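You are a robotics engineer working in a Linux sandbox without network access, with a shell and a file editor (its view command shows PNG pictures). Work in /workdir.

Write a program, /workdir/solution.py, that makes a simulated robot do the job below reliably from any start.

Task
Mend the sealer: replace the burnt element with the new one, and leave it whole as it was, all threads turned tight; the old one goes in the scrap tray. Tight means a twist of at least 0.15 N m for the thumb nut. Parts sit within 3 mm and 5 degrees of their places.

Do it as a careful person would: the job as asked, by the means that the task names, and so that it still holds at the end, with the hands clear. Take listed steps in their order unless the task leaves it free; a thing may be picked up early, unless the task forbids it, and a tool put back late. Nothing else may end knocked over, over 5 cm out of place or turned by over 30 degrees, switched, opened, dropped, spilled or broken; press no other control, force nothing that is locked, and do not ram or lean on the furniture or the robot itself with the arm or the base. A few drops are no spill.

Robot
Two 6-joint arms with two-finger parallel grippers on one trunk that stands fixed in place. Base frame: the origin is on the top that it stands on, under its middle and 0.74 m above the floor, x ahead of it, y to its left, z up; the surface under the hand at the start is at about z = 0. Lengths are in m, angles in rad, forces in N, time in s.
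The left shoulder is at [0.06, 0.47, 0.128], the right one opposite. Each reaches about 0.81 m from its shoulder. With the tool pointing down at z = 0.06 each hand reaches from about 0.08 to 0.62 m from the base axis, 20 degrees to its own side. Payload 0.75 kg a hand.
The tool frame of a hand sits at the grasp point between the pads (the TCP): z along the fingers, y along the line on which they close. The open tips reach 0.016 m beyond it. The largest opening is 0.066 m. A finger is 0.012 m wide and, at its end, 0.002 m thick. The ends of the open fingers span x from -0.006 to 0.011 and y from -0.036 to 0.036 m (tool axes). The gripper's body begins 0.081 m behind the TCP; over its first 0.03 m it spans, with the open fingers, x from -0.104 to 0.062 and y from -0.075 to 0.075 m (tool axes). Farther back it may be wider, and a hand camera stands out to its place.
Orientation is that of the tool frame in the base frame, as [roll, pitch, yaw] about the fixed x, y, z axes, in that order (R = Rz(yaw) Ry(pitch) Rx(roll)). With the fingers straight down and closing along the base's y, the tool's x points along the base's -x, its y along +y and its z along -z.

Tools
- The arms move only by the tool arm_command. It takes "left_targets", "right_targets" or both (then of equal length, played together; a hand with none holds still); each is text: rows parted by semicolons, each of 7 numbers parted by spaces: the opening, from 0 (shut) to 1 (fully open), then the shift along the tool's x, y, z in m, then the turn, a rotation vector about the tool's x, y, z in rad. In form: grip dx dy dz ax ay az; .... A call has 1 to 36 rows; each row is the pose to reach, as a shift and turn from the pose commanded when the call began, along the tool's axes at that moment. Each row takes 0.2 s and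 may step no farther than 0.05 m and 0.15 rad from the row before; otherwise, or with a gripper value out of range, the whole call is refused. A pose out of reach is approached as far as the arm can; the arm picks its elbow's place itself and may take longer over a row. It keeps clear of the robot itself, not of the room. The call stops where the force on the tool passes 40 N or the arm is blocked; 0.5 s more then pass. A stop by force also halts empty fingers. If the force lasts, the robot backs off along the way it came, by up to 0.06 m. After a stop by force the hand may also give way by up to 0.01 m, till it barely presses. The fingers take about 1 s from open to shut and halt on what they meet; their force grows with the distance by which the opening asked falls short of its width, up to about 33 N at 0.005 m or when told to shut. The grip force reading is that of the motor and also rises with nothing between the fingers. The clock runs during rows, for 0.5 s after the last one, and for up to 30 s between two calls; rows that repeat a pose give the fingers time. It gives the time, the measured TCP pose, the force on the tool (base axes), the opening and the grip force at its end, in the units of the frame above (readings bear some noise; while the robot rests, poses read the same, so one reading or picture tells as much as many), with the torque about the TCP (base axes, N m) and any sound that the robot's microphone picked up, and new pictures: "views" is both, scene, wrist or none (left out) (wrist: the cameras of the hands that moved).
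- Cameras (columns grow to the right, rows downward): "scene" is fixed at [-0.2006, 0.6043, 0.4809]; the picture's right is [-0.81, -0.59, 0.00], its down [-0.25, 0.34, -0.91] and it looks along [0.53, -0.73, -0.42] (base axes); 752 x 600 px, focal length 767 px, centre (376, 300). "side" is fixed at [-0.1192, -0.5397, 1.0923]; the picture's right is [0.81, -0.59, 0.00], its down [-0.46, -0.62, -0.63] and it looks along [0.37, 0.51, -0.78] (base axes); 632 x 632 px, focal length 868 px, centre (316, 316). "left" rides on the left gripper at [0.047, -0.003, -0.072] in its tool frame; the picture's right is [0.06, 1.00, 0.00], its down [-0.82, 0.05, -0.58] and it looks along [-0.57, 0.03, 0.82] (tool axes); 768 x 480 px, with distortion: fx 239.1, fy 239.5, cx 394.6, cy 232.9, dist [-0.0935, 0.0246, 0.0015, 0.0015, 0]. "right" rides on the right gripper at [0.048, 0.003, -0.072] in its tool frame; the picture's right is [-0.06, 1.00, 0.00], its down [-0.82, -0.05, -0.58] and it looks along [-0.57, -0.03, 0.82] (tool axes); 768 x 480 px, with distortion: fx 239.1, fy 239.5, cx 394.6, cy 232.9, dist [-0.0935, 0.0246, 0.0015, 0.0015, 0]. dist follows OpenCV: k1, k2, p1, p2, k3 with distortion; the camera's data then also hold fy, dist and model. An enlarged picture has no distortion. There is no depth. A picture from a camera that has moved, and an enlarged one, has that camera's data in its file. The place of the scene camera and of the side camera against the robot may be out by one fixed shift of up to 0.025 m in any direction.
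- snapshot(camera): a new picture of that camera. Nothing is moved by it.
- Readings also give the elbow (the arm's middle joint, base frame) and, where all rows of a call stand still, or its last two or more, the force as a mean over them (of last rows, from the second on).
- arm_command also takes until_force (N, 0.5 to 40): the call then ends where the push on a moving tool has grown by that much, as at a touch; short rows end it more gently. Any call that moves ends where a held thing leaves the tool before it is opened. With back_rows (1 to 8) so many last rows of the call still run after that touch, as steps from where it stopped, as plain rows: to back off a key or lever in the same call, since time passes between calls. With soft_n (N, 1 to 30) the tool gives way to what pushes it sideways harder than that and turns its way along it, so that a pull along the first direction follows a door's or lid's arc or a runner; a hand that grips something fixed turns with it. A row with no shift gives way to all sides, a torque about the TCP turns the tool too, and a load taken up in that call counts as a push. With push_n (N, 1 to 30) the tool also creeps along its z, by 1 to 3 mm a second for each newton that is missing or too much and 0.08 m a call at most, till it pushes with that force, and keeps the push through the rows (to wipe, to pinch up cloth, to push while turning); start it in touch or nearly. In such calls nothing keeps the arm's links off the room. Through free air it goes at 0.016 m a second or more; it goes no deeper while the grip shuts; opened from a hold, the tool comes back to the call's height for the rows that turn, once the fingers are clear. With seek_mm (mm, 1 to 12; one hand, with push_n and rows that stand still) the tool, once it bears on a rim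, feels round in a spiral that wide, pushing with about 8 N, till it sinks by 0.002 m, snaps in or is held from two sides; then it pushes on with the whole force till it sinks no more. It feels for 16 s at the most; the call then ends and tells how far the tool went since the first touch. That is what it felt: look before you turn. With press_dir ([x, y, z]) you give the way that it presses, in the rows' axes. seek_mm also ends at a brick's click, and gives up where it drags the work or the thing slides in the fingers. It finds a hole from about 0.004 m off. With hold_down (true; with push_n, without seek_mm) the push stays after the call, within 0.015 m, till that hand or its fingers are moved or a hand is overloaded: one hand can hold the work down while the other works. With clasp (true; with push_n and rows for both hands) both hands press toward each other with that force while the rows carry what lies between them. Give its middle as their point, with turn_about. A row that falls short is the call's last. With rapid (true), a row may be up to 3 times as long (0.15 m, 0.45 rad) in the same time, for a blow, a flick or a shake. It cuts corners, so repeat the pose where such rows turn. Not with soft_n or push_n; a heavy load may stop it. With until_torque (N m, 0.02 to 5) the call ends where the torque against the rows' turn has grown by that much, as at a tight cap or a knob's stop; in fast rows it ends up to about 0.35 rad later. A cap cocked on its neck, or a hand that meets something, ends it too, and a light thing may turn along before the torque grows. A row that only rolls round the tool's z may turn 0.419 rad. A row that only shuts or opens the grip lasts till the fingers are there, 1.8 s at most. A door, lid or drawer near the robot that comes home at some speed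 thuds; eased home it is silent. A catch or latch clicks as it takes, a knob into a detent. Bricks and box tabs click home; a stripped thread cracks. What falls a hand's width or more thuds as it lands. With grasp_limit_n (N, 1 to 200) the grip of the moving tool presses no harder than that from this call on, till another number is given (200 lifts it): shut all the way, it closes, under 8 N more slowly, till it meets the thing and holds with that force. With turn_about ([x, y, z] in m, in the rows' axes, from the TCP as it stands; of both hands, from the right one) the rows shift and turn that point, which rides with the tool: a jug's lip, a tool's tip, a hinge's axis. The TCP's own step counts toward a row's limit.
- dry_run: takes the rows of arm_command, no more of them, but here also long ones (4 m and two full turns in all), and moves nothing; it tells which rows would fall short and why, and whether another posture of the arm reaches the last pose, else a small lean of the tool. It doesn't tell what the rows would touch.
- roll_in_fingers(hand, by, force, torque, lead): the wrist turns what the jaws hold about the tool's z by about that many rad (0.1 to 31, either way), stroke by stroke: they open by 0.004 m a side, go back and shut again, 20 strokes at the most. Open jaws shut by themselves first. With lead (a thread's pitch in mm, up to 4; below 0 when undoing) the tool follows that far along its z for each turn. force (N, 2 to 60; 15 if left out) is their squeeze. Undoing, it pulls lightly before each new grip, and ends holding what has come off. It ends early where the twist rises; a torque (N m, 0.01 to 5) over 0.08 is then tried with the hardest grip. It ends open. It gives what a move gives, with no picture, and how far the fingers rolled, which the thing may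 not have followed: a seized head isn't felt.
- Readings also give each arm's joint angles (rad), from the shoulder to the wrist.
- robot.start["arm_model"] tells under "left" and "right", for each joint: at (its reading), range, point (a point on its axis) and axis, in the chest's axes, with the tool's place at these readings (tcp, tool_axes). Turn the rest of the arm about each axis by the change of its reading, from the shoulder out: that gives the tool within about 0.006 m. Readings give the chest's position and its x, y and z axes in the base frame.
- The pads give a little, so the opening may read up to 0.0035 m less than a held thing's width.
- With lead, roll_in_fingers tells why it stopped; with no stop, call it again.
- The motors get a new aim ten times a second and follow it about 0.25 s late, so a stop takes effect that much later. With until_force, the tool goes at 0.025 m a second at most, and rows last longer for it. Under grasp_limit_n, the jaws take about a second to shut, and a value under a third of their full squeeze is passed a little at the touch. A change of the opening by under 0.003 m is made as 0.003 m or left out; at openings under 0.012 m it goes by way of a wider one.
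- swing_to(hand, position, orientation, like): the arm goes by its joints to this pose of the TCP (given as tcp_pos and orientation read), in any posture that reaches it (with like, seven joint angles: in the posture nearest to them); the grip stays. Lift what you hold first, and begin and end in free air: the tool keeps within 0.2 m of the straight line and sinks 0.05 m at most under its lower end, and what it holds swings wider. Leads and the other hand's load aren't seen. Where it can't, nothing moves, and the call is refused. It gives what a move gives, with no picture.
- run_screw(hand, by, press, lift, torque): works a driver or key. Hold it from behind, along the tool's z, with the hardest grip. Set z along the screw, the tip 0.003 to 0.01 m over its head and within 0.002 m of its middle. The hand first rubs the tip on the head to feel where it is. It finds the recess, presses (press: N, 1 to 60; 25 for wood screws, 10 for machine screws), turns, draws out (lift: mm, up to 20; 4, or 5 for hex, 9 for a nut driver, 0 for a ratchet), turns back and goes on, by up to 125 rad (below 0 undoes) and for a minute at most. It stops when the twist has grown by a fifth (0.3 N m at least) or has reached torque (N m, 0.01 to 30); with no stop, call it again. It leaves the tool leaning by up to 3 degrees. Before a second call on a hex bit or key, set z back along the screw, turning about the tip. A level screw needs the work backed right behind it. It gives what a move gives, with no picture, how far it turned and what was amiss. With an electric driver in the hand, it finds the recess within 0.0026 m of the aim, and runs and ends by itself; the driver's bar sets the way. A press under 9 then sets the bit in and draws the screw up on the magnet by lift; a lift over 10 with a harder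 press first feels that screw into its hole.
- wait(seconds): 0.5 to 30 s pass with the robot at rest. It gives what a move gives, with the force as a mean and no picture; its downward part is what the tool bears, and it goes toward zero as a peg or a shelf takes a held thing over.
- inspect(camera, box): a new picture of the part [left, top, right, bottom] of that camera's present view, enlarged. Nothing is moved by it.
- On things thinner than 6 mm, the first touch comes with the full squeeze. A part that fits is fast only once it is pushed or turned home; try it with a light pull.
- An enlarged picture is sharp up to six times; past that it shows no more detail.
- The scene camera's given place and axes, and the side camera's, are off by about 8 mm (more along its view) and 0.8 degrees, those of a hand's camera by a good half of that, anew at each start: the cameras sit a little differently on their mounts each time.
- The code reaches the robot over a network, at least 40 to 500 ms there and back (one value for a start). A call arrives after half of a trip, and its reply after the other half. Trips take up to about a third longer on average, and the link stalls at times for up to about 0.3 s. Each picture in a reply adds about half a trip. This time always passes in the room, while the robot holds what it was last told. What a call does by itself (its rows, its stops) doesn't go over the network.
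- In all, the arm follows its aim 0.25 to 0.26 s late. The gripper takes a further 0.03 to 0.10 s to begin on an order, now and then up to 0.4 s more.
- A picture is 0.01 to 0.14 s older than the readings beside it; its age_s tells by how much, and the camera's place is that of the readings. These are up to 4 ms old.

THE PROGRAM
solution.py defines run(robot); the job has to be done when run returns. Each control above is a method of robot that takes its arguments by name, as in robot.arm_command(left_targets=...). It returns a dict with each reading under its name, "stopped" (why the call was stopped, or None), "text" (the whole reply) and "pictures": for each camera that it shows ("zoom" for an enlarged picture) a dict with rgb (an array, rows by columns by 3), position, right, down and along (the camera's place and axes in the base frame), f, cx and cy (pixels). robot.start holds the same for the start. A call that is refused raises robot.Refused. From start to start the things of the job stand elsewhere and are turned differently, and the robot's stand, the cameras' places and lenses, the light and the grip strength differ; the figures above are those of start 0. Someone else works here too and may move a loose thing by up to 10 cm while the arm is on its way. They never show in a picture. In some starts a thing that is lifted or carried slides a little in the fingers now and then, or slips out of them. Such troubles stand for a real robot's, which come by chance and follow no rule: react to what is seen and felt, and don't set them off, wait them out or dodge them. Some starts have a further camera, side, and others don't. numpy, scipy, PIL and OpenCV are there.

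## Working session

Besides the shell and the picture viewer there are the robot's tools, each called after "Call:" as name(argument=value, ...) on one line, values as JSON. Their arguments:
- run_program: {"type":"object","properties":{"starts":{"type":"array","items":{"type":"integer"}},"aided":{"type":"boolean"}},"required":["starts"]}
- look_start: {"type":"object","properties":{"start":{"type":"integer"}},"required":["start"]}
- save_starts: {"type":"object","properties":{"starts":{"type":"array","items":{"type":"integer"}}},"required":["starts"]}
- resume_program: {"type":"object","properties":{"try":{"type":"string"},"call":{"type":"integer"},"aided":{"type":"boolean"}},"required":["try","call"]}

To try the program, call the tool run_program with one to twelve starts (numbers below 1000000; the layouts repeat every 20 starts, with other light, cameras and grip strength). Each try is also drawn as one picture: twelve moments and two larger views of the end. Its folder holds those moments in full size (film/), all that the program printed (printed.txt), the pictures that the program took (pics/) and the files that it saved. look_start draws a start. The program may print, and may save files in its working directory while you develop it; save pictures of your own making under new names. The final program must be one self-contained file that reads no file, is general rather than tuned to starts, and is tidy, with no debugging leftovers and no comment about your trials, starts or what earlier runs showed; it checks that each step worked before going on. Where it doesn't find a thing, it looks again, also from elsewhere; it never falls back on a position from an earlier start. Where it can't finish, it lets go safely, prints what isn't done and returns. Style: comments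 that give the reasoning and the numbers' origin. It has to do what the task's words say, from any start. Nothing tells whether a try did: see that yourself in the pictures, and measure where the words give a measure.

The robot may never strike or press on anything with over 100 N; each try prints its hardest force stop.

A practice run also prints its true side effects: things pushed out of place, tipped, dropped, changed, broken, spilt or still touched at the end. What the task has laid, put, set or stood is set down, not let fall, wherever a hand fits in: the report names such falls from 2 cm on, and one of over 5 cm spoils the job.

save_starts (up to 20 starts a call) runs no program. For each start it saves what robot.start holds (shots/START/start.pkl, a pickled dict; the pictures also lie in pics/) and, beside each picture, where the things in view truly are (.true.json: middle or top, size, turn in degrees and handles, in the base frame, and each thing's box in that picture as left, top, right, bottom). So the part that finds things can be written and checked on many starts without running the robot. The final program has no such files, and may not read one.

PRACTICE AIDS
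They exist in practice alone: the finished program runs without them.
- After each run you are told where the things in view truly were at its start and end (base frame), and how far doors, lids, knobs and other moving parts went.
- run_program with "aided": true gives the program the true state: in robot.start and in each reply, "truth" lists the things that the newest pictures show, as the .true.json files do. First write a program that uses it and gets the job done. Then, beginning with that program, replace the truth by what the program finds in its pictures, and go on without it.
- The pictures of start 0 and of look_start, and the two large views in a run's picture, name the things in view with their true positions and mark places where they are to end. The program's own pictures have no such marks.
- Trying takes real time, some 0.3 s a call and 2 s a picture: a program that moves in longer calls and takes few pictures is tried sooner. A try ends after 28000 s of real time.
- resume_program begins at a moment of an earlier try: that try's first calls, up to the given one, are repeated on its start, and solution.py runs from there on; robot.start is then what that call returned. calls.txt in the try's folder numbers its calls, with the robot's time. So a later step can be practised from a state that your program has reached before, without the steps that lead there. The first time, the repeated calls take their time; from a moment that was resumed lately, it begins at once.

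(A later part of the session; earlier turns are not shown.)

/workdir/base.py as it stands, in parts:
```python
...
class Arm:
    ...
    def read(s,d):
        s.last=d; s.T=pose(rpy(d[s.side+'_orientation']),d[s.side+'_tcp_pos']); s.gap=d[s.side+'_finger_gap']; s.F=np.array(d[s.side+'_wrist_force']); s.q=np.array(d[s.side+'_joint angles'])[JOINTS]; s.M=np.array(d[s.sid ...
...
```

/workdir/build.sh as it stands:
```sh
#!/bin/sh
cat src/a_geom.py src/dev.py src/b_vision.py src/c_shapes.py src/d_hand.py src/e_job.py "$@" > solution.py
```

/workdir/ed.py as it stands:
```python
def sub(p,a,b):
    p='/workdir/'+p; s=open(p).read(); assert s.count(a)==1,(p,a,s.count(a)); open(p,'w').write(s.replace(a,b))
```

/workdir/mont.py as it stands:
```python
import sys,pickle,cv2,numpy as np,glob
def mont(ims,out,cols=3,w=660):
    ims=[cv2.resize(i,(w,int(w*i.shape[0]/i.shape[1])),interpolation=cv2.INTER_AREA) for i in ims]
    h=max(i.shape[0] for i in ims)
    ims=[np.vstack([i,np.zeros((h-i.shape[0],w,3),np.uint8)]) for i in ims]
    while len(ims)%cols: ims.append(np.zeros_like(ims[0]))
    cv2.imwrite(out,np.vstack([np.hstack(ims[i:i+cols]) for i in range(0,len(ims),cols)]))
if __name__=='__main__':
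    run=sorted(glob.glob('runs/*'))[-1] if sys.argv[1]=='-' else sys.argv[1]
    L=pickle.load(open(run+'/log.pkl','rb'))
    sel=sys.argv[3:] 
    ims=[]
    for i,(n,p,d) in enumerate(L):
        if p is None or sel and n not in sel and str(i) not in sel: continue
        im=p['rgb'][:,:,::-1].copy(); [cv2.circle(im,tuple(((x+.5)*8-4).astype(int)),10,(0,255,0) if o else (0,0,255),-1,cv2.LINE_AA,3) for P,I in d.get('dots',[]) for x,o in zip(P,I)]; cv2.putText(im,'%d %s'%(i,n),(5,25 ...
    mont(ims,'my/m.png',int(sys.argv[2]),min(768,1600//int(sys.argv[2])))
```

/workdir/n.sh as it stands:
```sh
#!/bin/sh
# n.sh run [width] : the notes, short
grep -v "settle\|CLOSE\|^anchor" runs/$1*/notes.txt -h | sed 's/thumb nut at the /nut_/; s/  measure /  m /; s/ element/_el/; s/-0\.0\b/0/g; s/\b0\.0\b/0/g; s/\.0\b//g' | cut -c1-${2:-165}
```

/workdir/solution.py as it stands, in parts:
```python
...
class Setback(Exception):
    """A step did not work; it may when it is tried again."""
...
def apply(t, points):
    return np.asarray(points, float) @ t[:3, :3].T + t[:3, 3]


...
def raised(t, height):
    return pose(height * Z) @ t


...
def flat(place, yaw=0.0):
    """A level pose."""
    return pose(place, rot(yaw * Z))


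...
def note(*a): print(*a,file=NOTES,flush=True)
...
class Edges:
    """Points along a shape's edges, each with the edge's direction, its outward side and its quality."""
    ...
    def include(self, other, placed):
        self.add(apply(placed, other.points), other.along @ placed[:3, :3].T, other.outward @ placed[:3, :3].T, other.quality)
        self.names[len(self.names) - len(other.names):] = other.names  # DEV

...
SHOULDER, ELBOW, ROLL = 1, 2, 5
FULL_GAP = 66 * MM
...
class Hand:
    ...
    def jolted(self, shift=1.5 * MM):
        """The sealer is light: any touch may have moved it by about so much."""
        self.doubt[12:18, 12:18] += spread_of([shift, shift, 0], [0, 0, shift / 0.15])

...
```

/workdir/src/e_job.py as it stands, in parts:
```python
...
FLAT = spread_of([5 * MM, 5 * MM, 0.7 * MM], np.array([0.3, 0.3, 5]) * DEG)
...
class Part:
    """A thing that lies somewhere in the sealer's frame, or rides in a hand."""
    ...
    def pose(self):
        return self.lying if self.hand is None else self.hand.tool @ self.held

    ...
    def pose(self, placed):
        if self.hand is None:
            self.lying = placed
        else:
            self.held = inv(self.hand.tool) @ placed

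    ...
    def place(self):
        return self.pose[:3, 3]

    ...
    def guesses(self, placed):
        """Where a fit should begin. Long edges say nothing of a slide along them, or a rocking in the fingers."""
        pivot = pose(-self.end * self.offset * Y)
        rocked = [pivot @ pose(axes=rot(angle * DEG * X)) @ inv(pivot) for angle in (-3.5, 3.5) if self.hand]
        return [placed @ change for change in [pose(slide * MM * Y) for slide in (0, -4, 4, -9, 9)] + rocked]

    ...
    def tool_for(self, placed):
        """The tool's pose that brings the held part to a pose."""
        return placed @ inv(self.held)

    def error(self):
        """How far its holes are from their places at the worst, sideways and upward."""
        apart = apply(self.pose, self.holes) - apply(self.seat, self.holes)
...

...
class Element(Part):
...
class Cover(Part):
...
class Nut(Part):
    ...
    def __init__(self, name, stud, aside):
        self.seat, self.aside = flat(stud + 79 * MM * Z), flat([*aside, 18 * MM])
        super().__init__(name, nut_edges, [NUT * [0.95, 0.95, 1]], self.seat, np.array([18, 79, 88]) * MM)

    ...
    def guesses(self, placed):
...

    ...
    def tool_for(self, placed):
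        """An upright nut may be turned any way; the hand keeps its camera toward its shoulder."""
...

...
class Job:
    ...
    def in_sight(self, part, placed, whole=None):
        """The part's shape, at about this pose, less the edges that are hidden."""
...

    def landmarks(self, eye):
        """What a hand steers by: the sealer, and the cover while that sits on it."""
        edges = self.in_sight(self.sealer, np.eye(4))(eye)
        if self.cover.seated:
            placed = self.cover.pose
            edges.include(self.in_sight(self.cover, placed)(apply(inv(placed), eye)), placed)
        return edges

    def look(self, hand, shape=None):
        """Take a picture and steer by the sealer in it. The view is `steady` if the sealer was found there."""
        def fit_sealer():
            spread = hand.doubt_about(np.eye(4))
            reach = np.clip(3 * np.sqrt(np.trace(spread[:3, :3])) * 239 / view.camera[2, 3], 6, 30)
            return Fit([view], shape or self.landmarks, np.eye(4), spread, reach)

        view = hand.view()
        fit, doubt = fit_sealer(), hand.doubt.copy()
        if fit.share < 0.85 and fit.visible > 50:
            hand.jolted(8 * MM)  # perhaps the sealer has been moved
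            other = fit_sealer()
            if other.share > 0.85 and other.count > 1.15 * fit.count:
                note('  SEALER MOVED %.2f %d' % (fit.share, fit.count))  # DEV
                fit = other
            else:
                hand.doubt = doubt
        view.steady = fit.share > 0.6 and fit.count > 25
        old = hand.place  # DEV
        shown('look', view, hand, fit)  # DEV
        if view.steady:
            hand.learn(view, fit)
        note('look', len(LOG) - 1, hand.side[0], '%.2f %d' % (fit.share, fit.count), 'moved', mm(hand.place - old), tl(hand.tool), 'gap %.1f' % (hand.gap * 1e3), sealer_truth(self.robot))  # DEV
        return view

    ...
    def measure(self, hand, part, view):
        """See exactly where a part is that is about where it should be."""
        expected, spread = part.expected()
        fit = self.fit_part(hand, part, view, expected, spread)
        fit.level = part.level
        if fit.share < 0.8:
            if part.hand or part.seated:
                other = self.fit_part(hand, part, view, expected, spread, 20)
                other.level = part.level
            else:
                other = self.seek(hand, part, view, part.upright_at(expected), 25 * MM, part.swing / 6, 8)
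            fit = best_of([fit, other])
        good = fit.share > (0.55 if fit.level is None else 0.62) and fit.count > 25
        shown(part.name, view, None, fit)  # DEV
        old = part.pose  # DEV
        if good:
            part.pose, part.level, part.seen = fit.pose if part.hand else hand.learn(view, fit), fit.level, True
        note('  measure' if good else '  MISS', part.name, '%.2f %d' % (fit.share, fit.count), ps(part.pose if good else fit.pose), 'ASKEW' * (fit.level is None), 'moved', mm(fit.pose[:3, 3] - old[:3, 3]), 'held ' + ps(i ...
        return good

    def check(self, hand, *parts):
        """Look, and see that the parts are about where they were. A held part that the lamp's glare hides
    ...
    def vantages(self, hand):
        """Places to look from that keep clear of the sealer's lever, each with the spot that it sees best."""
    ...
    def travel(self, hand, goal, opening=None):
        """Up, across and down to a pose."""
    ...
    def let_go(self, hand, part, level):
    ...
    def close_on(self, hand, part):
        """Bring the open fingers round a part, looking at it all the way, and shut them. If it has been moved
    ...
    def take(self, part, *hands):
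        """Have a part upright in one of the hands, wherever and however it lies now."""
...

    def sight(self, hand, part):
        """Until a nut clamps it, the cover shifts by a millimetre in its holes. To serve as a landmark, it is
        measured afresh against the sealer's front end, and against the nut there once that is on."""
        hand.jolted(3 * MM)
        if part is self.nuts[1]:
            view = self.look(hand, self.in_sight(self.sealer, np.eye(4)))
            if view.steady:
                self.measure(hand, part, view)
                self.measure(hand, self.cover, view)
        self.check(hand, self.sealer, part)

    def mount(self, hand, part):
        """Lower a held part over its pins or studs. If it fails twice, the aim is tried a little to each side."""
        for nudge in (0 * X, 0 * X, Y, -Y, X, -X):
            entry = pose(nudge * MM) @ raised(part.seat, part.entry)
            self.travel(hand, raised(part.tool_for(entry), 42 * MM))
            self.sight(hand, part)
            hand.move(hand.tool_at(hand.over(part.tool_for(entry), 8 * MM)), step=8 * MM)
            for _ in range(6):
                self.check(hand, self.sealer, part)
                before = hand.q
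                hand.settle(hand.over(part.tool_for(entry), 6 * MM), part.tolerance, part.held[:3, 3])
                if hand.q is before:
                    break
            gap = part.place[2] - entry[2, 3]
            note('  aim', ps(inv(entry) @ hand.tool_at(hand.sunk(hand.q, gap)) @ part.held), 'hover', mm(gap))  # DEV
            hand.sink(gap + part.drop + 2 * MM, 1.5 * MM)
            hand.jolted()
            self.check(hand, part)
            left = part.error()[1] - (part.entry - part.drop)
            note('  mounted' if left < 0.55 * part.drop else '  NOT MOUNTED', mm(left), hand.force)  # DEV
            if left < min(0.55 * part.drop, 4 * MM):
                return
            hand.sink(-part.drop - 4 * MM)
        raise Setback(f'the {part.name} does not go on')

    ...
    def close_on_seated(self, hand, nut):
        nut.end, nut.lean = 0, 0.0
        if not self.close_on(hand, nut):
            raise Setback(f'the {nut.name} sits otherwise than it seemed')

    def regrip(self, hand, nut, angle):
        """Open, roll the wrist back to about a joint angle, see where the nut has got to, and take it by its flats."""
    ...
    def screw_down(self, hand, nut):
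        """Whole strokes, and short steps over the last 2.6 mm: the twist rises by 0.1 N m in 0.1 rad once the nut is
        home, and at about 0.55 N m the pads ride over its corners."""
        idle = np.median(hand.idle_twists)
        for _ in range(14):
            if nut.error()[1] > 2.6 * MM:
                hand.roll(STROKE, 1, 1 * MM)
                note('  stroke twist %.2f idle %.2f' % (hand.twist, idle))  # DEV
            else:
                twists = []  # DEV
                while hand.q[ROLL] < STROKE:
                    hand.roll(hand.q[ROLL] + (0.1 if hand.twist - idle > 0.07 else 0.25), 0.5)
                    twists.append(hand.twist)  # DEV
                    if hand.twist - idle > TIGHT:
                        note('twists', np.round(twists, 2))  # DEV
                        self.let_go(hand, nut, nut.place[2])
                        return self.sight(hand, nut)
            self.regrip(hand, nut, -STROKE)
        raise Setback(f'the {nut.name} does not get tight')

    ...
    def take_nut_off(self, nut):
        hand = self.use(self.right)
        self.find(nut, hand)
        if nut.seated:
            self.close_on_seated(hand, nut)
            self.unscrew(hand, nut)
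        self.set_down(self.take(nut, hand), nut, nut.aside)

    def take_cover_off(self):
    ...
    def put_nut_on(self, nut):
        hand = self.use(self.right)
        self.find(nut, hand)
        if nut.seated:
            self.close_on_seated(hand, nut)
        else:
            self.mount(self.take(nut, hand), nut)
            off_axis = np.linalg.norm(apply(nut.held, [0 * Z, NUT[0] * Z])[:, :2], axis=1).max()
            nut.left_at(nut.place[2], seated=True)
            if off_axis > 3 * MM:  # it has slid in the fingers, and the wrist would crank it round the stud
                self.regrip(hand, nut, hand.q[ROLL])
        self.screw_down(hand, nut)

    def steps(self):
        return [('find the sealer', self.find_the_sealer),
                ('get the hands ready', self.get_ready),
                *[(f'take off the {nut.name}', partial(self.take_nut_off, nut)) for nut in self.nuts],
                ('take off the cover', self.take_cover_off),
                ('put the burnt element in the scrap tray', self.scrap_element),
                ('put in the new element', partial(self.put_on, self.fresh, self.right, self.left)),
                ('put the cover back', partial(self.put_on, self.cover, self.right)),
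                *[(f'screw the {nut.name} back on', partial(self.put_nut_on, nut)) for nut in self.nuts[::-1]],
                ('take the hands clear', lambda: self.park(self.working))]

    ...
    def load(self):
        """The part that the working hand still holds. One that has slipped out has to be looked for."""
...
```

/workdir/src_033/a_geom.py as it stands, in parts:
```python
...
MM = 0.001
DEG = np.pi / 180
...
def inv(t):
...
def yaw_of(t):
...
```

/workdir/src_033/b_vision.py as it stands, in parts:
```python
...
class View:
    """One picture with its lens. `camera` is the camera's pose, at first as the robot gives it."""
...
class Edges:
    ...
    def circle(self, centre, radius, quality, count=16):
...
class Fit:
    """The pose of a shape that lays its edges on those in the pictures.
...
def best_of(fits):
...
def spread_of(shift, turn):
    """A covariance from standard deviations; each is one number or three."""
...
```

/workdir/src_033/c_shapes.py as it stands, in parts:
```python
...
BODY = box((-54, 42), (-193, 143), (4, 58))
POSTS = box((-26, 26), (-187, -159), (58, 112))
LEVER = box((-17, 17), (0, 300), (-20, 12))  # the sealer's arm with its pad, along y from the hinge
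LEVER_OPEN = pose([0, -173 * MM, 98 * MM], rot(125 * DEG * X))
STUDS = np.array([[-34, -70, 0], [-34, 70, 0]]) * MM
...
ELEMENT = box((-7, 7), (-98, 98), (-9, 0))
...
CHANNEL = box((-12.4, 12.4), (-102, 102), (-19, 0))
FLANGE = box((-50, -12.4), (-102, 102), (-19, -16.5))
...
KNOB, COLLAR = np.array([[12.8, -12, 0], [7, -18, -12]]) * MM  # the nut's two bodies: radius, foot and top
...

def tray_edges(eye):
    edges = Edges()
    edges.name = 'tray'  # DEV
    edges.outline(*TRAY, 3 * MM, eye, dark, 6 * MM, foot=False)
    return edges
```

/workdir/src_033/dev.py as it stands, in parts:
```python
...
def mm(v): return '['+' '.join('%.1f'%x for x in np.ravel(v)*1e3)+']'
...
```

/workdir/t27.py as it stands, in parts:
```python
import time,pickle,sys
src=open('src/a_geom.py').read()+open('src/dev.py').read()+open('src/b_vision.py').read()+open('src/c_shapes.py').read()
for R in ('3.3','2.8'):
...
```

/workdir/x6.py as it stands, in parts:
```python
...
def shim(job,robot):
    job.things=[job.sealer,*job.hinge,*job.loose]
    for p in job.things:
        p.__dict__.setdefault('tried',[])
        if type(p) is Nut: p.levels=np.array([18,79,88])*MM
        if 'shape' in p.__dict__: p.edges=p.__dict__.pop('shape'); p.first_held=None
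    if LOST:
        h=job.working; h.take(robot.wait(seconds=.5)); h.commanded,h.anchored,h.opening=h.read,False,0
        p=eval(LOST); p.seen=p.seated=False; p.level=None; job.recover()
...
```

```bash
cd /workdir; ./n.sh 036_start13 150 | grep -m1 -B9 -A5 "SETBACK"; echo; ./n.sh 036_start16 150 | grep -m2 -B7 -A1 "SETBACK"; echo; ./n.sh 036_start11 150 | grep -m1 -B6 -A8 "SETBACK"; echo;  ./n.sh 036_start14 150 | grep -m1 -B4 -A12 "SETBACK"
```

```text
look 65 r 0.00 0 moved [0 0 0] [-133.8 -24.2 21.6][-0.2 -0.1] gap 39.9 
  m cover 0.99 161 [-133.3 -2.1 19.1][0 0.2 -0.3]  moved [0.1 -0.1 0.2]  TRUE [-153 -2] top 19 yaw 0 tilt 0
  grasp off by [-0.2 -0.5 1.2][0.2 -0.7 -0.1]
  gap [24.1]
look 66 r 1.00 2 moved [0 0 0] [-131.9 -23.5 49.7][0.3 -0.3] gap 24.1 
  m cover 0.95 127 [-131.9 -3.5 47.5][-0.9 0.1 0.1]  moved [0 0 0.9] held [0 0 0.9][-0.6 0.4 0] TRUE [-151 -4] top 49 yaw 0 tilt 1
look 67 r 1.00 28 moved [-0.2 -0.4 -0.1] [0.1 -21.8 134.2][0.4 0.1] gap 24.1 
  m cover 0.99 132 [0.1 -1.9 132.1][-0.4 0 -0.1]  moved [0 0 -0.1] held [0 0 0.8][-0.5 0.4 0] TRUE [-19 -2] top 133 yaw 0 tilt 1
look 68 r 1.00 24 moved [0 0 0] [1.1 -20.6 99.9][1 1] gap 24.1 
SETBACK the sealer is not where it was call 290
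sealer 0.83 79 [-0.5 0 0][-0.1 0.1 0.1]
look 70 r 0.83 80 moved [0 0.1 0.3] [-19.3 -39.3 184.1][-0.1 -0.1] gap 24.1 
look 71 r 1.00 27 moved [-0.6 -0.5 -0.3] [-0.3 -22.2 131.5][0.3 0.1] gap 24.1 
  m cover 1.00 133 [-0.3 -2.2 129.3][-0.4 0.1 0]  moved [0 0 0] held [0 0 0.8][-0.5 0.4 0] TRUE [-19 -2] top 129 yaw 0 tilt 0
look 72 r 1.00 24 moved [0 0 0] [0.8 -20.6 100.7][1 1.2] gap 24.1 

  nut in tool [-0.7 0.3 6.9] gap [23.8]
  roll -5.7 gap 31.2 [0.3 -0.1 0.4] [1.4 2.2 1.3]
  m nut_hinge 0.96 90 [-34 -70 77.6][0 -0.2 47.3]  moved [0 0.1 -1.1]  TRUE [-34 -70] top 79 yaw 227 tilt 0
  nut in tool [0.5 0.2 8.2] gap [23.8]
twists [0.19 0.26 0.31]
look 118 r 0.69 105 moved [-1 -2 2] [-35.4 -70.8 104.2][0.6 1.1] gap 31 
  MISS nut_hinge 0.39 37 [-34 -70.3 81.7][0 0 43.4]  moved [0 -0.3 4.1]  TRUE [-34 -70] top 79 yaw 213 tilt 0
SETBACK the nut_hinge is not where it was call 614
sealer 0.82 249 [0.3 -1 -1][0.1 0.6 0.5]
look 120 r 0.84 254 moved [-1.2 -0.2 0.7] [-22 -39 186.6][0.2 0.2] gap 66 
look 121 r 0.83 254 moved [-0.3 0 0] [-20.6 -39.5 186.6][0.3 0.1] gap 66 
    flat 0.15 14 level 0.20 19 fallen 0.26 37
  find nut_hinge [18] 0.26 37 [154.1 -46.6 11.3][-45.8 -77.2 -1.1] ASKEW TRUE [-34 -70] top 79 yaw 213 tilt 0
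  find nut_hinge [79] 0.96 92 [-36.3 -71.4 79.1][0 0 0.6]  TRUE [-34 -70] top 79 yaw 213 tilt 0
look 122 r 0.89 197 moved [0.8 -1 -0.1] [-35.5 -72.8 132.3][0.1 -0.2] gap 31 
  MISS nut_hinge 0.47 45 [-34.2 -69.9 73.5][0 0 0.6]  moved [2.1 1.5 -5.6]  TRUE [-34 -70] top 79 yaw 213 tilt 0
SETBACK the nut_hinge is not where it was call 624
sealer 0.84 253 [0.9 -2 -0.5][-0.2 0.3 0]

  nut in tool [-0.5 0.1 8.2] gap [23.8]
twists [0.1  0.04 0.07 0.06 0.03 0.03 0.07 0.04 0.02 0.06 0.05 0.05 0.06 0.17 0.23 0.31]
look 92 r 0.85 67 moved [-0.7 -0.9 1.1] [-35.6 69.4 103][-0.5 -1.2] gap 31.3 
  m nut_front 1.00 96 [-34.1 70 78.9][-0.1 -0.1 115.6]  moved [-0.3 -0.9 -0.8]  TRUE [-35 70] top 79 yaw 270 tilt 0
  m cover 0.86 132 [0.1 -1.3 77.3][-0.2 0 -0.5]  moved [1.2 -1 0.5]  TRUE [-19 1] top 77 yaw 0 tilt 0
look 93 r 0.50 117 moved [0 0 0] [-35.4 70.2 102.7][-0.5 -1.3] gap 31.3 
SETBACK the sealer is not where it was call 451
sealer 0.82 252 [-0.8 1 -0.3][0 0.1 0]
look 95 r 0.82 253 moved [-0.2 -0.2 0.3] [-19 -40.7 185.3][0 0] gap 66 
look 96 r 0.90 140 moved [-0.4 0 -1] [-33.8 70 131.2][0.1 0.4] gap 30.9 
  m nut_front 1.00 96 [-34.1 69.9 76.6][0.1 -0.1 119.1]  moved [-0.1 -0.6 -2.1]  TRUE [-35 70] top 79 yaw 270 tilt 0
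look 97 r 0.86 114 moved [-0.2 0.4 0.3] [-34 69.9 101][0.6 1.7] gap 30.9 
  m nut_front 1.00 96 [-34.1 70 78.8][0 0 119]  moved [-0.1 0 2.2]  TRUE [-35 70] top 79 yaw 270 tilt 0
look 98 r 0.91 105 moved [-0.1 0 -0.3] [-33.5 69.1 86.9][0.3 0.4] gap 30.9 
  m nut_front 0.99 94 [-34.1 70 79][0 0 119.1]  moved [0 0 0.2]  TRUE [-35 70] top 79 yaw 270 tilt 0

  m nut_front 1.00 92 [-34 70 86][0 0 0.9]  moved [-0.6 -0.3 -0.7]  TRUE [-34 70] top 85 yaw 151 tilt 0
  nut in tool [-0.1 -0.3 0.9] gap [23.2]
heights [2.1 3.1 3.9 4.7 5.9 6.8 7.3 7.7 7]
STOP stopped in row 8 (right hand): the held thing left the tool; the commanded pose is now the measured one
SETBACK the right hand was stopped in row 8 (right hand): the held thing left the tool; the commanded pose is now the measured one call 186
sealer 0.81 235 [0.8 -2.3 2.4][0.7 -0.7 -0.7]
look 32 r 0.76 221 moved [0.8 1.5 -0.7] [-19.4 -36.1 190.8][-0.1 0.4] gap 65.8 
look 33 r 0.83 132 moved [-0.3 -1.5 0.1] [-34.3 67.3 134.7][0.1 -0.2] gap 30.7 
  m nut_front 1.00 96 [-34.2 70.1 85.2][0 0 4.8]  moved [-0.3 0.8 -1.1]  TRUE [-33 70] top 85 yaw 97 tilt 0
look 34 r 0.82 107 moved [-0.2 0 -0.1] [-34.7 70 109.5][0.9 2.2] gap 30.7 
  m nut_front 0.99 95 [-34.1 70 85.4][0 0 7.3]  moved [0 0.1 0.2]  TRUE [-33 70] top 85 yaw 97 tilt 0
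look 35 r 0.81 92 moved [0.5 -0.1 0] [-34.2 70.3 91.1][0.5 1] gap 30.7 
  m nut_front 0.99 91 [-34.1 70.1 85.8][0 0.1 7.6]  moved [-0.1 0.2 0.3]  TRUE [-33 70] top 85 yaw 97 tilt 0
  grasp off by [0 0 1][0.3 -0.7 0.1]
  gap [23.5]
  roll -2.5 gap 23.2 [0.4 -0.3 1.2] [ -5.5 -13.1  -5. ]
  roll 5.5 gap 31.2 [0.7 1.7 1.7] [ 5.3 13.5  2.4]
```

```bash
cd /workdir; ./n.sh 036_start16 150 | grep "m cover\|MISS cover" | tail -5; ./n.sh 036_start16 130 | awk '/hinge back on/{f=1} f' | grep "^look" | head -14; python - <<'EOF'
import pickle,cv2,numpy as np
from mont import mont
ims=[]
for run,idx in (('036_start13',[68]),('036_start11',[92,93]),('036_start16',[118,121,122])):
    L=pickle.load(open('runs/%s/log.pkl'%run,'rb'))
    for i in idx:
        n,p,d=L[i]; im=p['rgb'][:,:,::-1].copy(); [cv2.circle(im,tuple(((x+.5)*8-4).astype(int)),10,(0,255,0) if o else (0,0,255),-1,cv2.LINE_AA,3) for P,I in d.get('dots',[]) for x,o in zip(P,I)]; cv2.putText(im,'%d %s'%(i,n),(5,25),0,0.8,(0,255,255),2); ims.append(im)
mont(ims,'my/m.png',2,768)
EOF
```

```text
  m cover 1.00 124 [1.2 -0.2 98.6][0.9 -0.5 -0.1]  moved [0 -0.1 0.4] held [-0.2 0.6 1.4][0 -0.1 -0.1] TRUE [-17 1] top 99 yaw 0 tilt 1
  m cover 1.00 124 [0.4 0.4 98.1][0.9 -0.2 0]  moved [0 0 -0.2] held [-0.2 0.6 1.2][-0.2 -0.1 -0.1] TRUE [-18 2] top 99 yaw 0 tilt 1
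  m cover 0.98 122 [-0.1 -0.9 77.7][-0.1 0.9 0]  moved [0 -0.1 0.4] held [-0.2 0.5 1.6][0.8 -0.1 -0.2] TRUE [-19 0] top 78 yaw 0 tilt 1
  m cover 0.96 155 [-0.3 0 77][0 0 -0.3]  moved [-0.1 1.3 0.7]  TRUE [-19 0] top 77 yaw 0 tilt 0
  m cover 0.95 77 [-0.6 -0.8 77.3][0.1 0 -0.2]  moved [-0.3 -1 0.4]  TRUE [-19 0] top 77 yaw 0 tilt 0
look 89 r 0.74 42 moved [1.2 -0.9 0] [-117.5 -144.1 65.5][0.1 0] gap 42.5 
look 90 r 1.00 6 moved [0 0 0] [-121.8 -144.4 43.7][-0.4 -0.1] gap 42.5 
look 91 r 0.00 0 moved [0 0 0] [-121.8 -144.8 21.4][-0.3 0.3] gap 42.5 
look 92 r 1.00 14 moved [0 0 0] [-121.6 -145.2 51.7][0 0.6] gap 24.9 
look 93 r 0.82 199 moved [0.8 -0.7 0.4] [-32.1 -72.2 136.2][0.3 0.3] gap 24.9 
look 94 r 0.93 185 moved [0.2 0 -0.3] [-33 -72.2 100.8][0.7 0.9] gap 24.9 
look 95 r 0.94 190 moved [0 -0.1 -0.2] [-33.6 -71.1 101][0.1 1.9] gap 24.9 
look 96 r 0.92 184 moved [0 0 0] [-33 -69.9 100.3][0.3 2.2] gap 24.9 
look 97 r 0.86 147 moved [-0.1 0 -0.1] [-33.3 -70.2 100][0.3 2.1] gap 24.9 
look 98 r 0.90 149 moved [0.1 0.1 -0.1] [-33.5 -70.7 93.5][-0.1 1.4] gap 24.9 
look 99 r 0.85 215 moved [-1.3 -0.3 0.1] [-34.7 -71.4 135][0.5 0] gap 24.9 
look 100 r 0.94 185 moved [0.9 0 -0.2] [-32.9 -71.3 100.9][0.8 0.9] gap 24.9 
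look 101 r 0.95 191 moved [0.1 0.1 -0.1] [-33.7 -70.6 100.6][0.4 1.2] gap 24.9 
look 102 r 0.93 180 moved [0 0.4 -0.2] [-33.6 -70.9 93.1][-0.1 0.2] gap 24.9 
```

View /workdir/my/m.png

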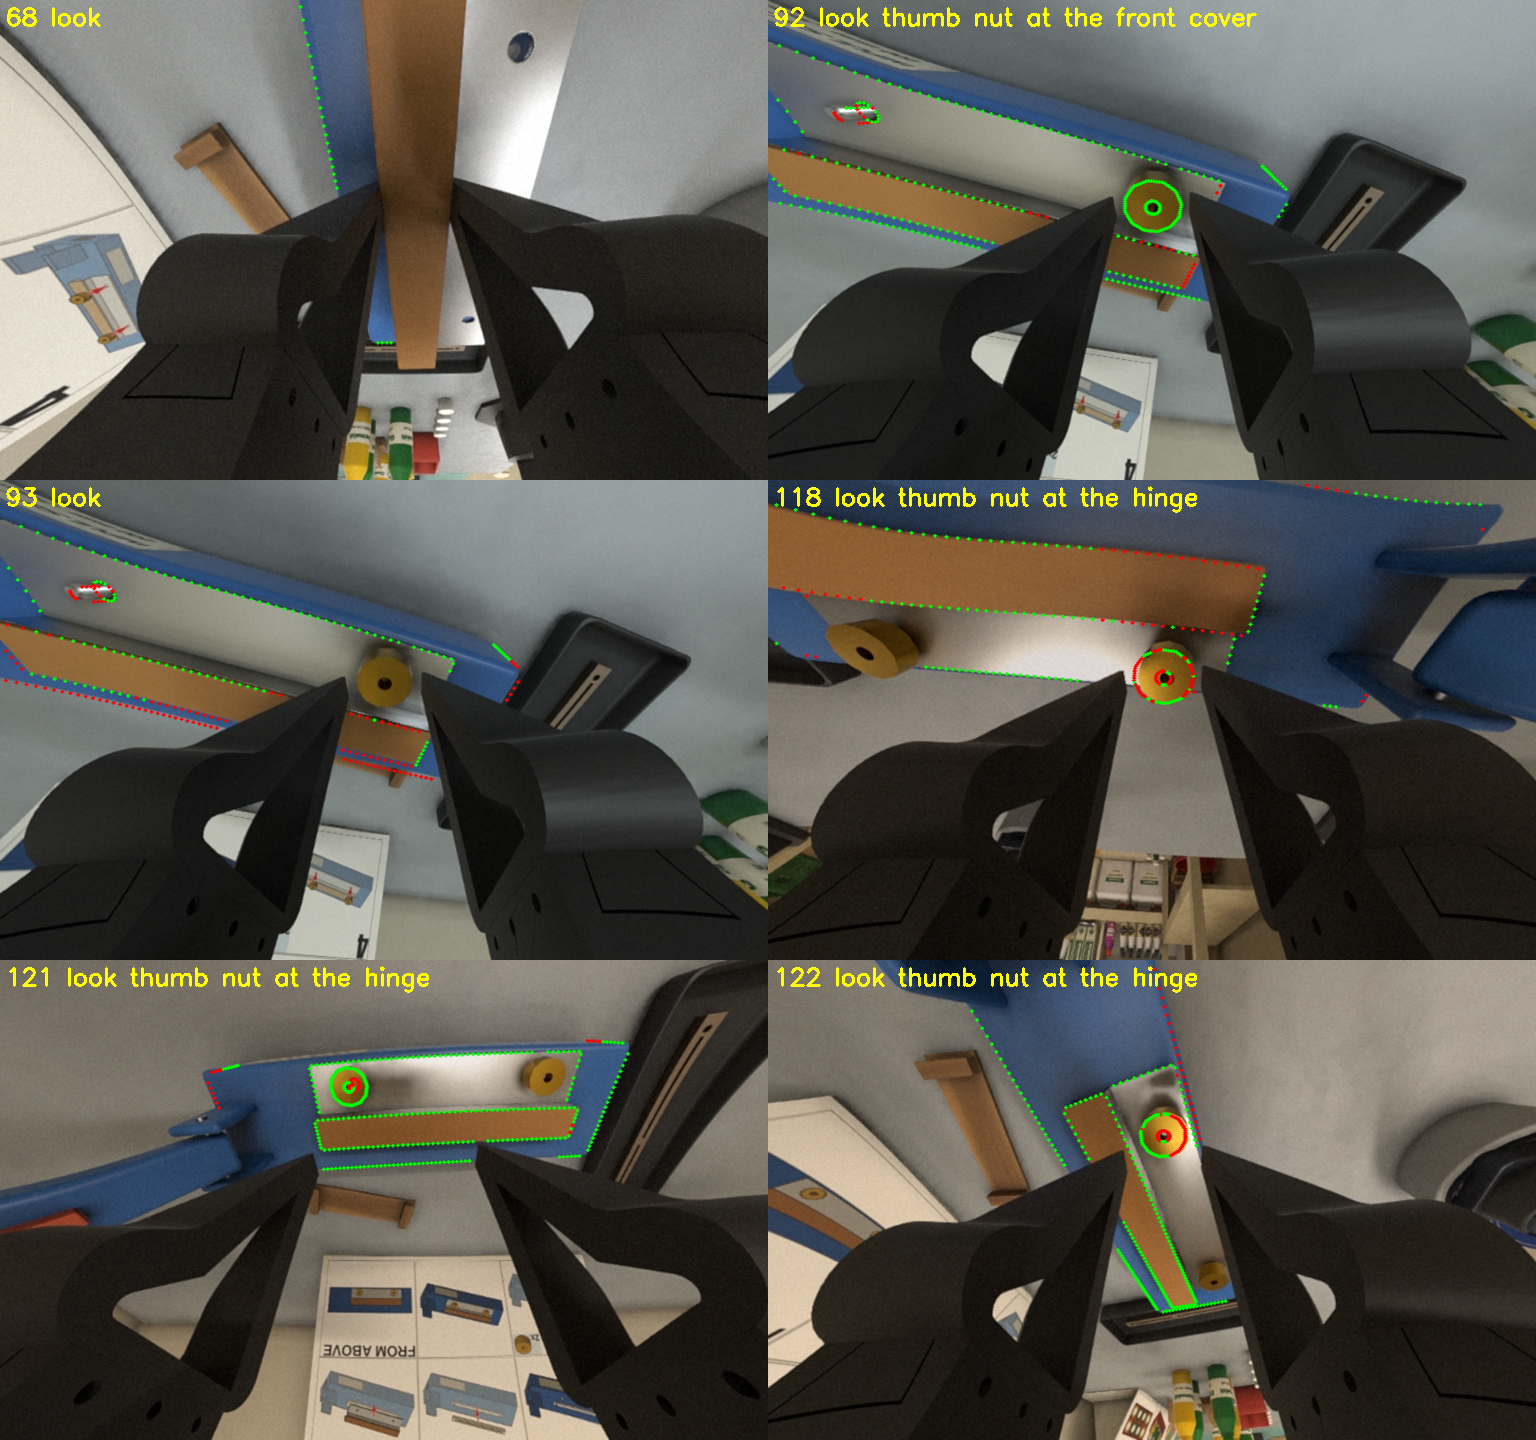

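```bash
cd /workdir; for r in runs/03[46]_*; do echo $r $(awk '/=====/{s=$0} /NOT MOUNTED/{print s}' $r/notes.txt | cut -c7-40 | uniq -c | tr '\n' ';'); done; cat > t28.py <<'EOF'
import pickle,glob
exec(''.join(open('src/%s.py'%n).read() for n in ('a_geom','dev','b_vision','c_shapes','d_hand','e_job')))
job=Job.__new__(Job)
job.sealer=Part('sealer',sealer_edges,[BODY],np.eye(4)); job.cover=Cover('cover',cover_edges,[CHANNEL,FLANGE],Cover.seat)
job.nuts=[Nut('a',STUDS[0],(0,0)),Nut('b',STUDS[1],(0,0))]; job.burnt=Element('e',None,[ELEMENT],Element.seat)
job.things=[job.sealer,Part('posts',None,[POSTS],np.eye(4)),Part('lever',None,[LEVER],LEVER_OPEN),job.cover,job.burnt,*job.nuts]
def go(L,i):
    v=View(L[i][1]); v.camera=L[i][2]['camera']; v.close=True
    f=Fit([v],job.in_sight(job.sealer,np.eye(4)),np.eye(4),spread_of(3*MM,.006),6); v.camera=inv(f.pose)@v.camera
    out='sealer %.2f %d '%(f.share,f.count)
    for p,sp in ((job.cover,spread_of([3*MM,3*MM,.5*MM],[.003,.003,.02])),(job.nuts[0],FLAT),(job.nuts[1],FLAT)):
        g=best_of(Fit([v],job.in_sight(p,p.pose),p.pose,sp,6,s) for s in p.guesses(p.pose)); out+='| %.2f %s %.1f '%(g.share,mm(g.pose[:3,3]-p.place),yaw_of(g.pose)/DEG*(p is job.cover))
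    return out
for r in sorted(glob.glob('runs/03[46]_*')):
    L=pickle.load(open(r+'/log.pkl','rb')); i=[k for k,l in enumerate(L) if 'cover' in l[0]][0]
    print(r[5:],go(L,i))
print(go(L,121))
EOF
python t28.py
```

```text
runs/034_start10
runs/034_start2
runs/034_start4
runs/034_start9
runs/036_start11
runs/036_start12
runs/036_start13
runs/036_start14
runs/036_start15
runs/036_start16 3 screw the thumb nut at the hinge b;
034_start10 sealer 0.64 81 | 0.99 [0.3 0.3 -0.3] -0.1 | 0.94 [0.1 0.6 -0.1] -0.0 | 0.92 [0.4 0.3 -0.1] 0.0 
034_start2 sealer 0.82 153 | 1.00 [-0.3 0.4 -0.1] 0.1 | 1.00 [-0.2 0.6 0.0] 0.0 | 0.89 [-0.2 0.5 -0.0] -0.0 
034_start4 sealer 0.91 117 | 1.00 [-0.5 -1.3 0.8] 0.1 | 0.94 [-0.6 -1.8 0.2] -0.0 | 0.90 [-0.4 -0.5 0.1] 0.0 
034_start9 sealer 0.89 114 | 1.00 [0.1 -0.2 -0.2] 0.1 | 0.96 [-0.0 -0.1 0.0] 0.0 | 0.95 [-0.1 -0.1 -0.0] 0.0 
036_start11 sealer 0.78 99 | 1.00 [0.0 0.2 -0.2] 0.1 | 0.94 [-0.1 0.4 0.0] -0.0 | 0.91 [0.0 0.2 -0.1] 0.0 
036_start12 sealer 0.62 79 | 0.96 [-0.2 0.0 -0.1] 0.0 | 1.00 [-0.3 0.3 -0.1] -0.0 | 0.92 [-0.2 0.0 -0.1] 0.0 
036_start13 sealer 0.73 93 | 1.00 [-0.2 -0.9 0.6] 0.0 | 0.94 [-0.0 -0.8 0.1] -0.0 | 0.86 [-0.1 -0.1 0.0] -0.0 
036_start14 sealer 0.97 182 | 1.00 [-0.0 -1.3 0.6] 0.1 | 0.94 [0.1 -1.8 0.2] 0.0 | 0.95 [0.1 -0.6 0.2] -0.0 
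036_start15 sealer 0.83 155 | 1.00 [-0.3 -0.8 0.5] 0.1 | 0.94 [-0.2 -1.0 0.1] -0.0 | 0.86 [-0.2 -0.2 0.1] 0.0 
036_start16 sealer 0.86 109 | 1.00 [-0.2 0.2 0.0] 0.1 | 1.00 [-0.2 0.4 0.0] -0.0 | 0.86 [-0.1 0.3 -0.1] 0.0 
sealer 0.69 88 | 1.00 [0.6 0.8 -0.2] -0.1 | 0.95 [-1.0 0.1 -0.0] 0.0 | 0.91 [-0.7 -0.3 -0.0] 0.0 
```

```bash
cd /workdir; cat > /tmp/e1.py <<'EOF'
from ed import sub
sub('src/e_job.py','''        """What a hand steers by: the sealer, and the cover while that sits on it."""
        edges = self.in_sight(self.sealer, np.eye(4))(eye)
        if self.cover.seated:
            placed = self.cover.pose
            edges.include(self.in_sight(self.cover, placed)(apply(inv(placed), eye)), placed)
        return edges
''','''        """What a hand steers by: the sealer with its tight nuts, and the cover while that sits on it."""
        edges = self.in_sight(self.sealer, np.eye(4))(eye)
        fixed = [(nut, nut.seat, round_nut_edges) for nut in self.nuts if nut.tight]
        for part, placed, shape in fixed + [(self.cover, self.cover.pose, None)] * (with_cover and self.cover.seated):
            edges.include(self.in_sight(part, placed, shape)(apply(inv(placed), eye)), placed)
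        return edges
''')
sub('src/e_job.py','def landmarks(self, eye):','def landmarks(self, eye, with_cover=True):')
sub('src/e_job.py','''    def look(self, hand, shape=None):''','''    def look(self, hand, with_cover=True):''')
sub('src/e_job.py','''Fit([view], shape or self.landmarks, np.eye(4), spread, reach)''','''Fit([view], partial(self.landmarks, with_cover=with_cover), np.eye(4), spread, reach)''')
sub('src/e_job.py','''fit.share > 0.6 and fit.count > 25
        old''','''fit.share > 0.6 and fit.count > (12 if fit.share > 0.9 else 25)
        old''')
sub('src/c_shapes.py','''def tray_edges''','''def round_nut_edges(eye):
    """The same for a nut that may be turned any way."""
    edges = Edges()
    edges.circle((0, 0, 0), KNOB[0], warm, 48)
    edges.circle((0, 0, 0), 3.3 * MM, dark, 24)
    return edges


def tray_edges''')
sub('src/e_job.py','''            if part.hand or part.seated:
''','''            if part.hand or part.seated:
                hand.jolted(3 * MM * part.seated)
''')
sub('src/e_job.py','''    def sight(self, hand, part):
        """Until a nut clamps it, the cover shifts by a millimetre in its holes. To serve as a landmark, it is
        measured afresh against the sealer's front end, and against the nut there once that is on."""
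        hand.jolted(3 * MM)
        if part is self.nuts[1]:
            view = self.look(hand, self.in_sight(self.sealer, np.eye(4)))
            if view.steady:
                self.measure(hand, part, view)
                self.measure(hand, self.cover, view)
        self.check(hand, self.sealer, part)
''','''    def place_cover(self, hand):
        """The cover shifts by a millimetre in its holes. To serve as a landmark, it is measured afresh against the others."""
        hand.jolted(3 * MM)
        view = self.look(hand, with_cover=False)
        if view.steady:
            self.measure(hand, self.cover, view)
''')
sub('src/e_job.py','''            self.travel(hand, raised(part.tool_for(entry), 42 * MM))
            self.sight(hand, part)
''','''            above = raised(part.tool_for(entry), 42 * MM)
            if part is self.cover:  # from right above, it hides most of the sealer
                self.travel(hand, pose(-65 * MM * X) @ above)
                self.look(hand)
            self.travel(hand, above)
            if part is self.nuts[1]:
                self.place_cover(hand)
            elif part is not self.cover:
                hand.jolted(3 * MM)
            self.check(hand, self.sealer, part)
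''')
sub('src/e_job.py','''                        self.let_go(hand, nut, nut.place[2])
                        return self.sight(hand, nut)
''','''                        nut.tight = True
                        return self.let_go(hand, nut, nut.place[2])
''')
sub('src/e_job.py','''        nut.end, nut.lean = 0, 0.0
        if not self.close_on(hand, nut):
            raise Setback(f'the {nut.name} sits otherwise than it seemed')
''','''        nut.end, nut.lean = 0, 0.0
        if not self.close_on(hand, nut):
            raise Setback(f'the {nut.name} sits otherwise than it seemed')
        nut.tight = False
''')
sub('src/e_job.py','''        self.seat, self.aside = flat(stud + 79 * MM * Z), flat([*aside, 18 * MM])
''','''        self.seat, self.aside, self.tight = flat(stud + 79 * MM * Z), flat([*aside, 18 * MM]), True
''')
sub('src/e_job.py','''        if nut.seated:
            self.close_on_seated(hand, nut)
        else:
            self.mount(self.take(nut, hand), nut)
''','''        if not nut.seated:
            nut.tight = False
            self.mount(self.take(nut, hand), nut)
''')
sub('src/e_job.py','''                self.regrip(hand, nut, hand.q[ROLL])
        self.screw_down(hand, nut)
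''','''                self.regrip(hand, nut, hand.q[ROLL])
        elif not nut.tight:
            self.close_on_seated(hand, nut)
        if not nut.tight:
            self.screw_down(hand, nut)
        self.travel(hand, self.vantages(hand)[0][1], FULL_GAP)
        self.place_cover(hand)
        self.check(hand, nut)
        note('  tight at', mm(nut.error()))  # DEV
        if nut.error()[1] > 2 * MM:
            nut.tight = False
            raise Setback(f'the {nut.name} is not down on the cover')
''')
sub('x6.py','''p.levels=np.array([18,79,88])*MM''','''p.levels=np.array([18,79,88])*MM; p.__dict__.setdefault('tight',bool(p.seated and p.place[2]<.081))''')
EOF
PYTHONPATH=. python /tmp/e1.py; grep -n "CHECKPOINT" runs/036_start16/notes.txt runs/036_start13/notes.txt | tail -20 | grep "T [78]"; ./res.sh 036_start16/ck_8;  python -c "import ast;ast.parse(open('solution.py').read())"; ./n.sh 036_start16 130 | awk '/front back on/{f=1} /hinge back on/{f=0} f' | tail -9
```

```text
runs/036_start16/notes.txt:234:CHECKPOINT 7 call 261
runs/036_start16/notes.txt:262:CHECKPOINT 8 call 283
runs/036_start13/notes.txt:249:CHECKPOINT 7 call 274
  nut in tool [0.7 0.2 6] gap [24.9]
  roll -5.6 gap 30.8 [0.3 -0.4 0.7] [-0.7 -1.  -1.4]
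  m nut_front 0.97 92 [-34 70 79.9][-0.1 0 68.4]  moved [-0.1 0.2 -1]  TRUE [-34 70] top 79 yaw -52 tilt 0
  nut in tool [0.9 0.3 6.8] gap [24.2]
twists [0.07 0.07 0.01 0.15 0.21 0.3 ]
look 87 r 0.58 31 moved [0 0 0] [-34.2 71.3 104.8][-0.4 1.7] gap 31.5 
look 88 r 0.75 134 moved [-0.9 -1 0.6] [-35.2 70.3 105.4][-0.3 1.7] gap 31.5 
  m nut_front 0.79 76 [-34.1 69.9 81.7][-0.1 -0.1 62.6]  moved [-0.1 -0.8 2]  TRUE [-34 70] top 79 yaw 239 tilt 0
CHECKPOINT 9 call 415
```

Call:
resume_program(try="036_start16", call=283, aided=true)

```text
start 16: the program crashed; ended at 483 s after 2 calls; force stops 0; side effects: none; picture: runs/037_start16/film.png
truly, at the start (base frame, m): new element middle [0.422, -0.157, 0.021], turned -106.0 degrees; element cover middle [0.278, -0.065, 0.067], turned -90.0 degrees; thumb nut middle [0.263, 0.005, 0.07], turned -90.0 degrees; thumb nut middle [0.263, -0.135, 0.07], turned -90.0 degrees; burnt element middle [0.297, -0.065, 0.069], turned -90.0 degrees; scrap top [0.327, 0.175, 0.004], turned -90.0 degrees; spare sealer arm middle [0.297, -0.35, 0.25], turned to 125.0 degrees (shut 0.0, open 125.0); spare sealer middle [0.291, -0.09, 0.056], turned -90.0 degrees; scrap tray middle [0.327, 0.175, 0.013], turned -90.0 degrees; element rest middle [0.422, -0.157, 0.008], turned -106.0 degrees; leaflet middle [0.627, -0.027, 0.133], turned -94.0 degrees; bottle cap middle [0.237, 0.405, 0.011], turned 90.0 degrees; refill bottle middle [0.327, 0.465, 0.07], turned -168.0 degrees; refill bottle middle [0.412, 0.465, 0.07], turned -121.0 degrees; bottle cap middle [0.237, 0.465, 0.011], turned 90.0 degrees
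truly, at the end (base frame, m): new element middle [0.297, -0.066, 0.069], turned -90.0 degrees; element cover middle [0.278, -0.065, 0.067], turned -90.0 degrees; thumb nut middle [0.131, -0.206, 0.009], turned -108.0 degrees; thumb nut middle [0.178, -0.206, 0.009], turned -156.0 degrees; burnt element middle [0.329, 0.176, 0.009], turned 0.0 degrees; scrap top [0.327, 0.175, 0.004], turned -90.0 degrees; spare sealer middle [0.291, -0.09, 0.056], turned -90.0 degrees; bottle cap middle [0.237, 0.405, 0.011], turned 90.0 degrees; scrap tray middle [0.327, 0.175, 0.013], turned -90.0 degrees; spare sealer arm middle [0.297, -0.35, 0.25], turned to 125.0 degrees (shut 0.0, open 125.0); refill bottle middle [0.327, 0.465, 0.07], turned -168.0 degrees; bottle cap middle [0.237, 0.465, 0.011], turned 90.0 degrees; element rest middle [0.422, -0.157, 0.008], turned -106.0 degrees; bottle cap middle [0.237, 0.525, 0.011], turned 90.0 degrees; refill bottle middle [0.412, 0.465, 0.07], turned -121.0 degrees; refill bottle middle [0.327, 0.55, 0.07], turned 98.0 degrees
truly, parts that move: spare sealer arm turns from 0 (shut) to 125 (open) degrees: 125 at the start, 125 to 125 on the way, 125 at the end
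Traceback (most recent call last):
  File "solution.py", line 1924, in run
    step(); break
    ~~~~^^
  File "solution.py", line 1839, in put_nut_on
    self.mount(self.take(nut, hand), nut)
               ~~~~~~~~~^^^^^^^^^^^
  File "solution.py", line 1631, in take
    if self.close_on(self.use(hand), part):
       ~~~~~~~~~~~~~^^^^^^^^^^^^^^^^^^^^^^
  File "solution.py", line 1591, in close_on
    if not as_planned():
           ~~~~~~~~~~^^
  File "solution.py", line 1585, in as_planned
    self.check(hand, part)
    ~~~~~~~~~~^^^^^^^^^^^^
  File "solution.py", line 1447, in check
    view = self.look(hand)
  File "solution.py", line 1373, in look
    fit, doubt = fit_sealer(), hand.doubt.copy()
                 ~~~~~~~~~~^^
  File "solution.py", line 1370, in fit_sealer
    return Fit([view], partial(self.landmarks, with_cover=with_cover), np.eye(4), spread, reach)
  File "solution.py", line 432, in __init__
    sightings = [self.sight(view, shape, reach) for view in views]
                 ~~~~~~~~~~^^^^^^^^^^^^^^^^^^^^
  File "solution.py", line 449, in sight
    edges = shape(apply(inv(self.pose), view.camera[:3, 3]))
  File "solution.py", line 1361, in landmarks
    for part, placed, shape in fixed + [(self.cover, self.cover.pose, None)] * (with_cover and self.cover.seated):
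                                       ~~~~~~~~~~~~~~~~~~~~~~~~~~~~~~~~~~~~~~^~~~~~~~~~~~~~~~~~~~~~~~~~~~~~~~~~~~
TypeError: can't multiply sequence by non-int of type 'numpy.bool'
```

```bash
cd /workdir; ./n.sh 037 140 | grep -A7 "^twists"; ./n.sh 037 140 | grep "aim\|MOUNT\|mounted\|m cover"
```

```text
(no output)
```

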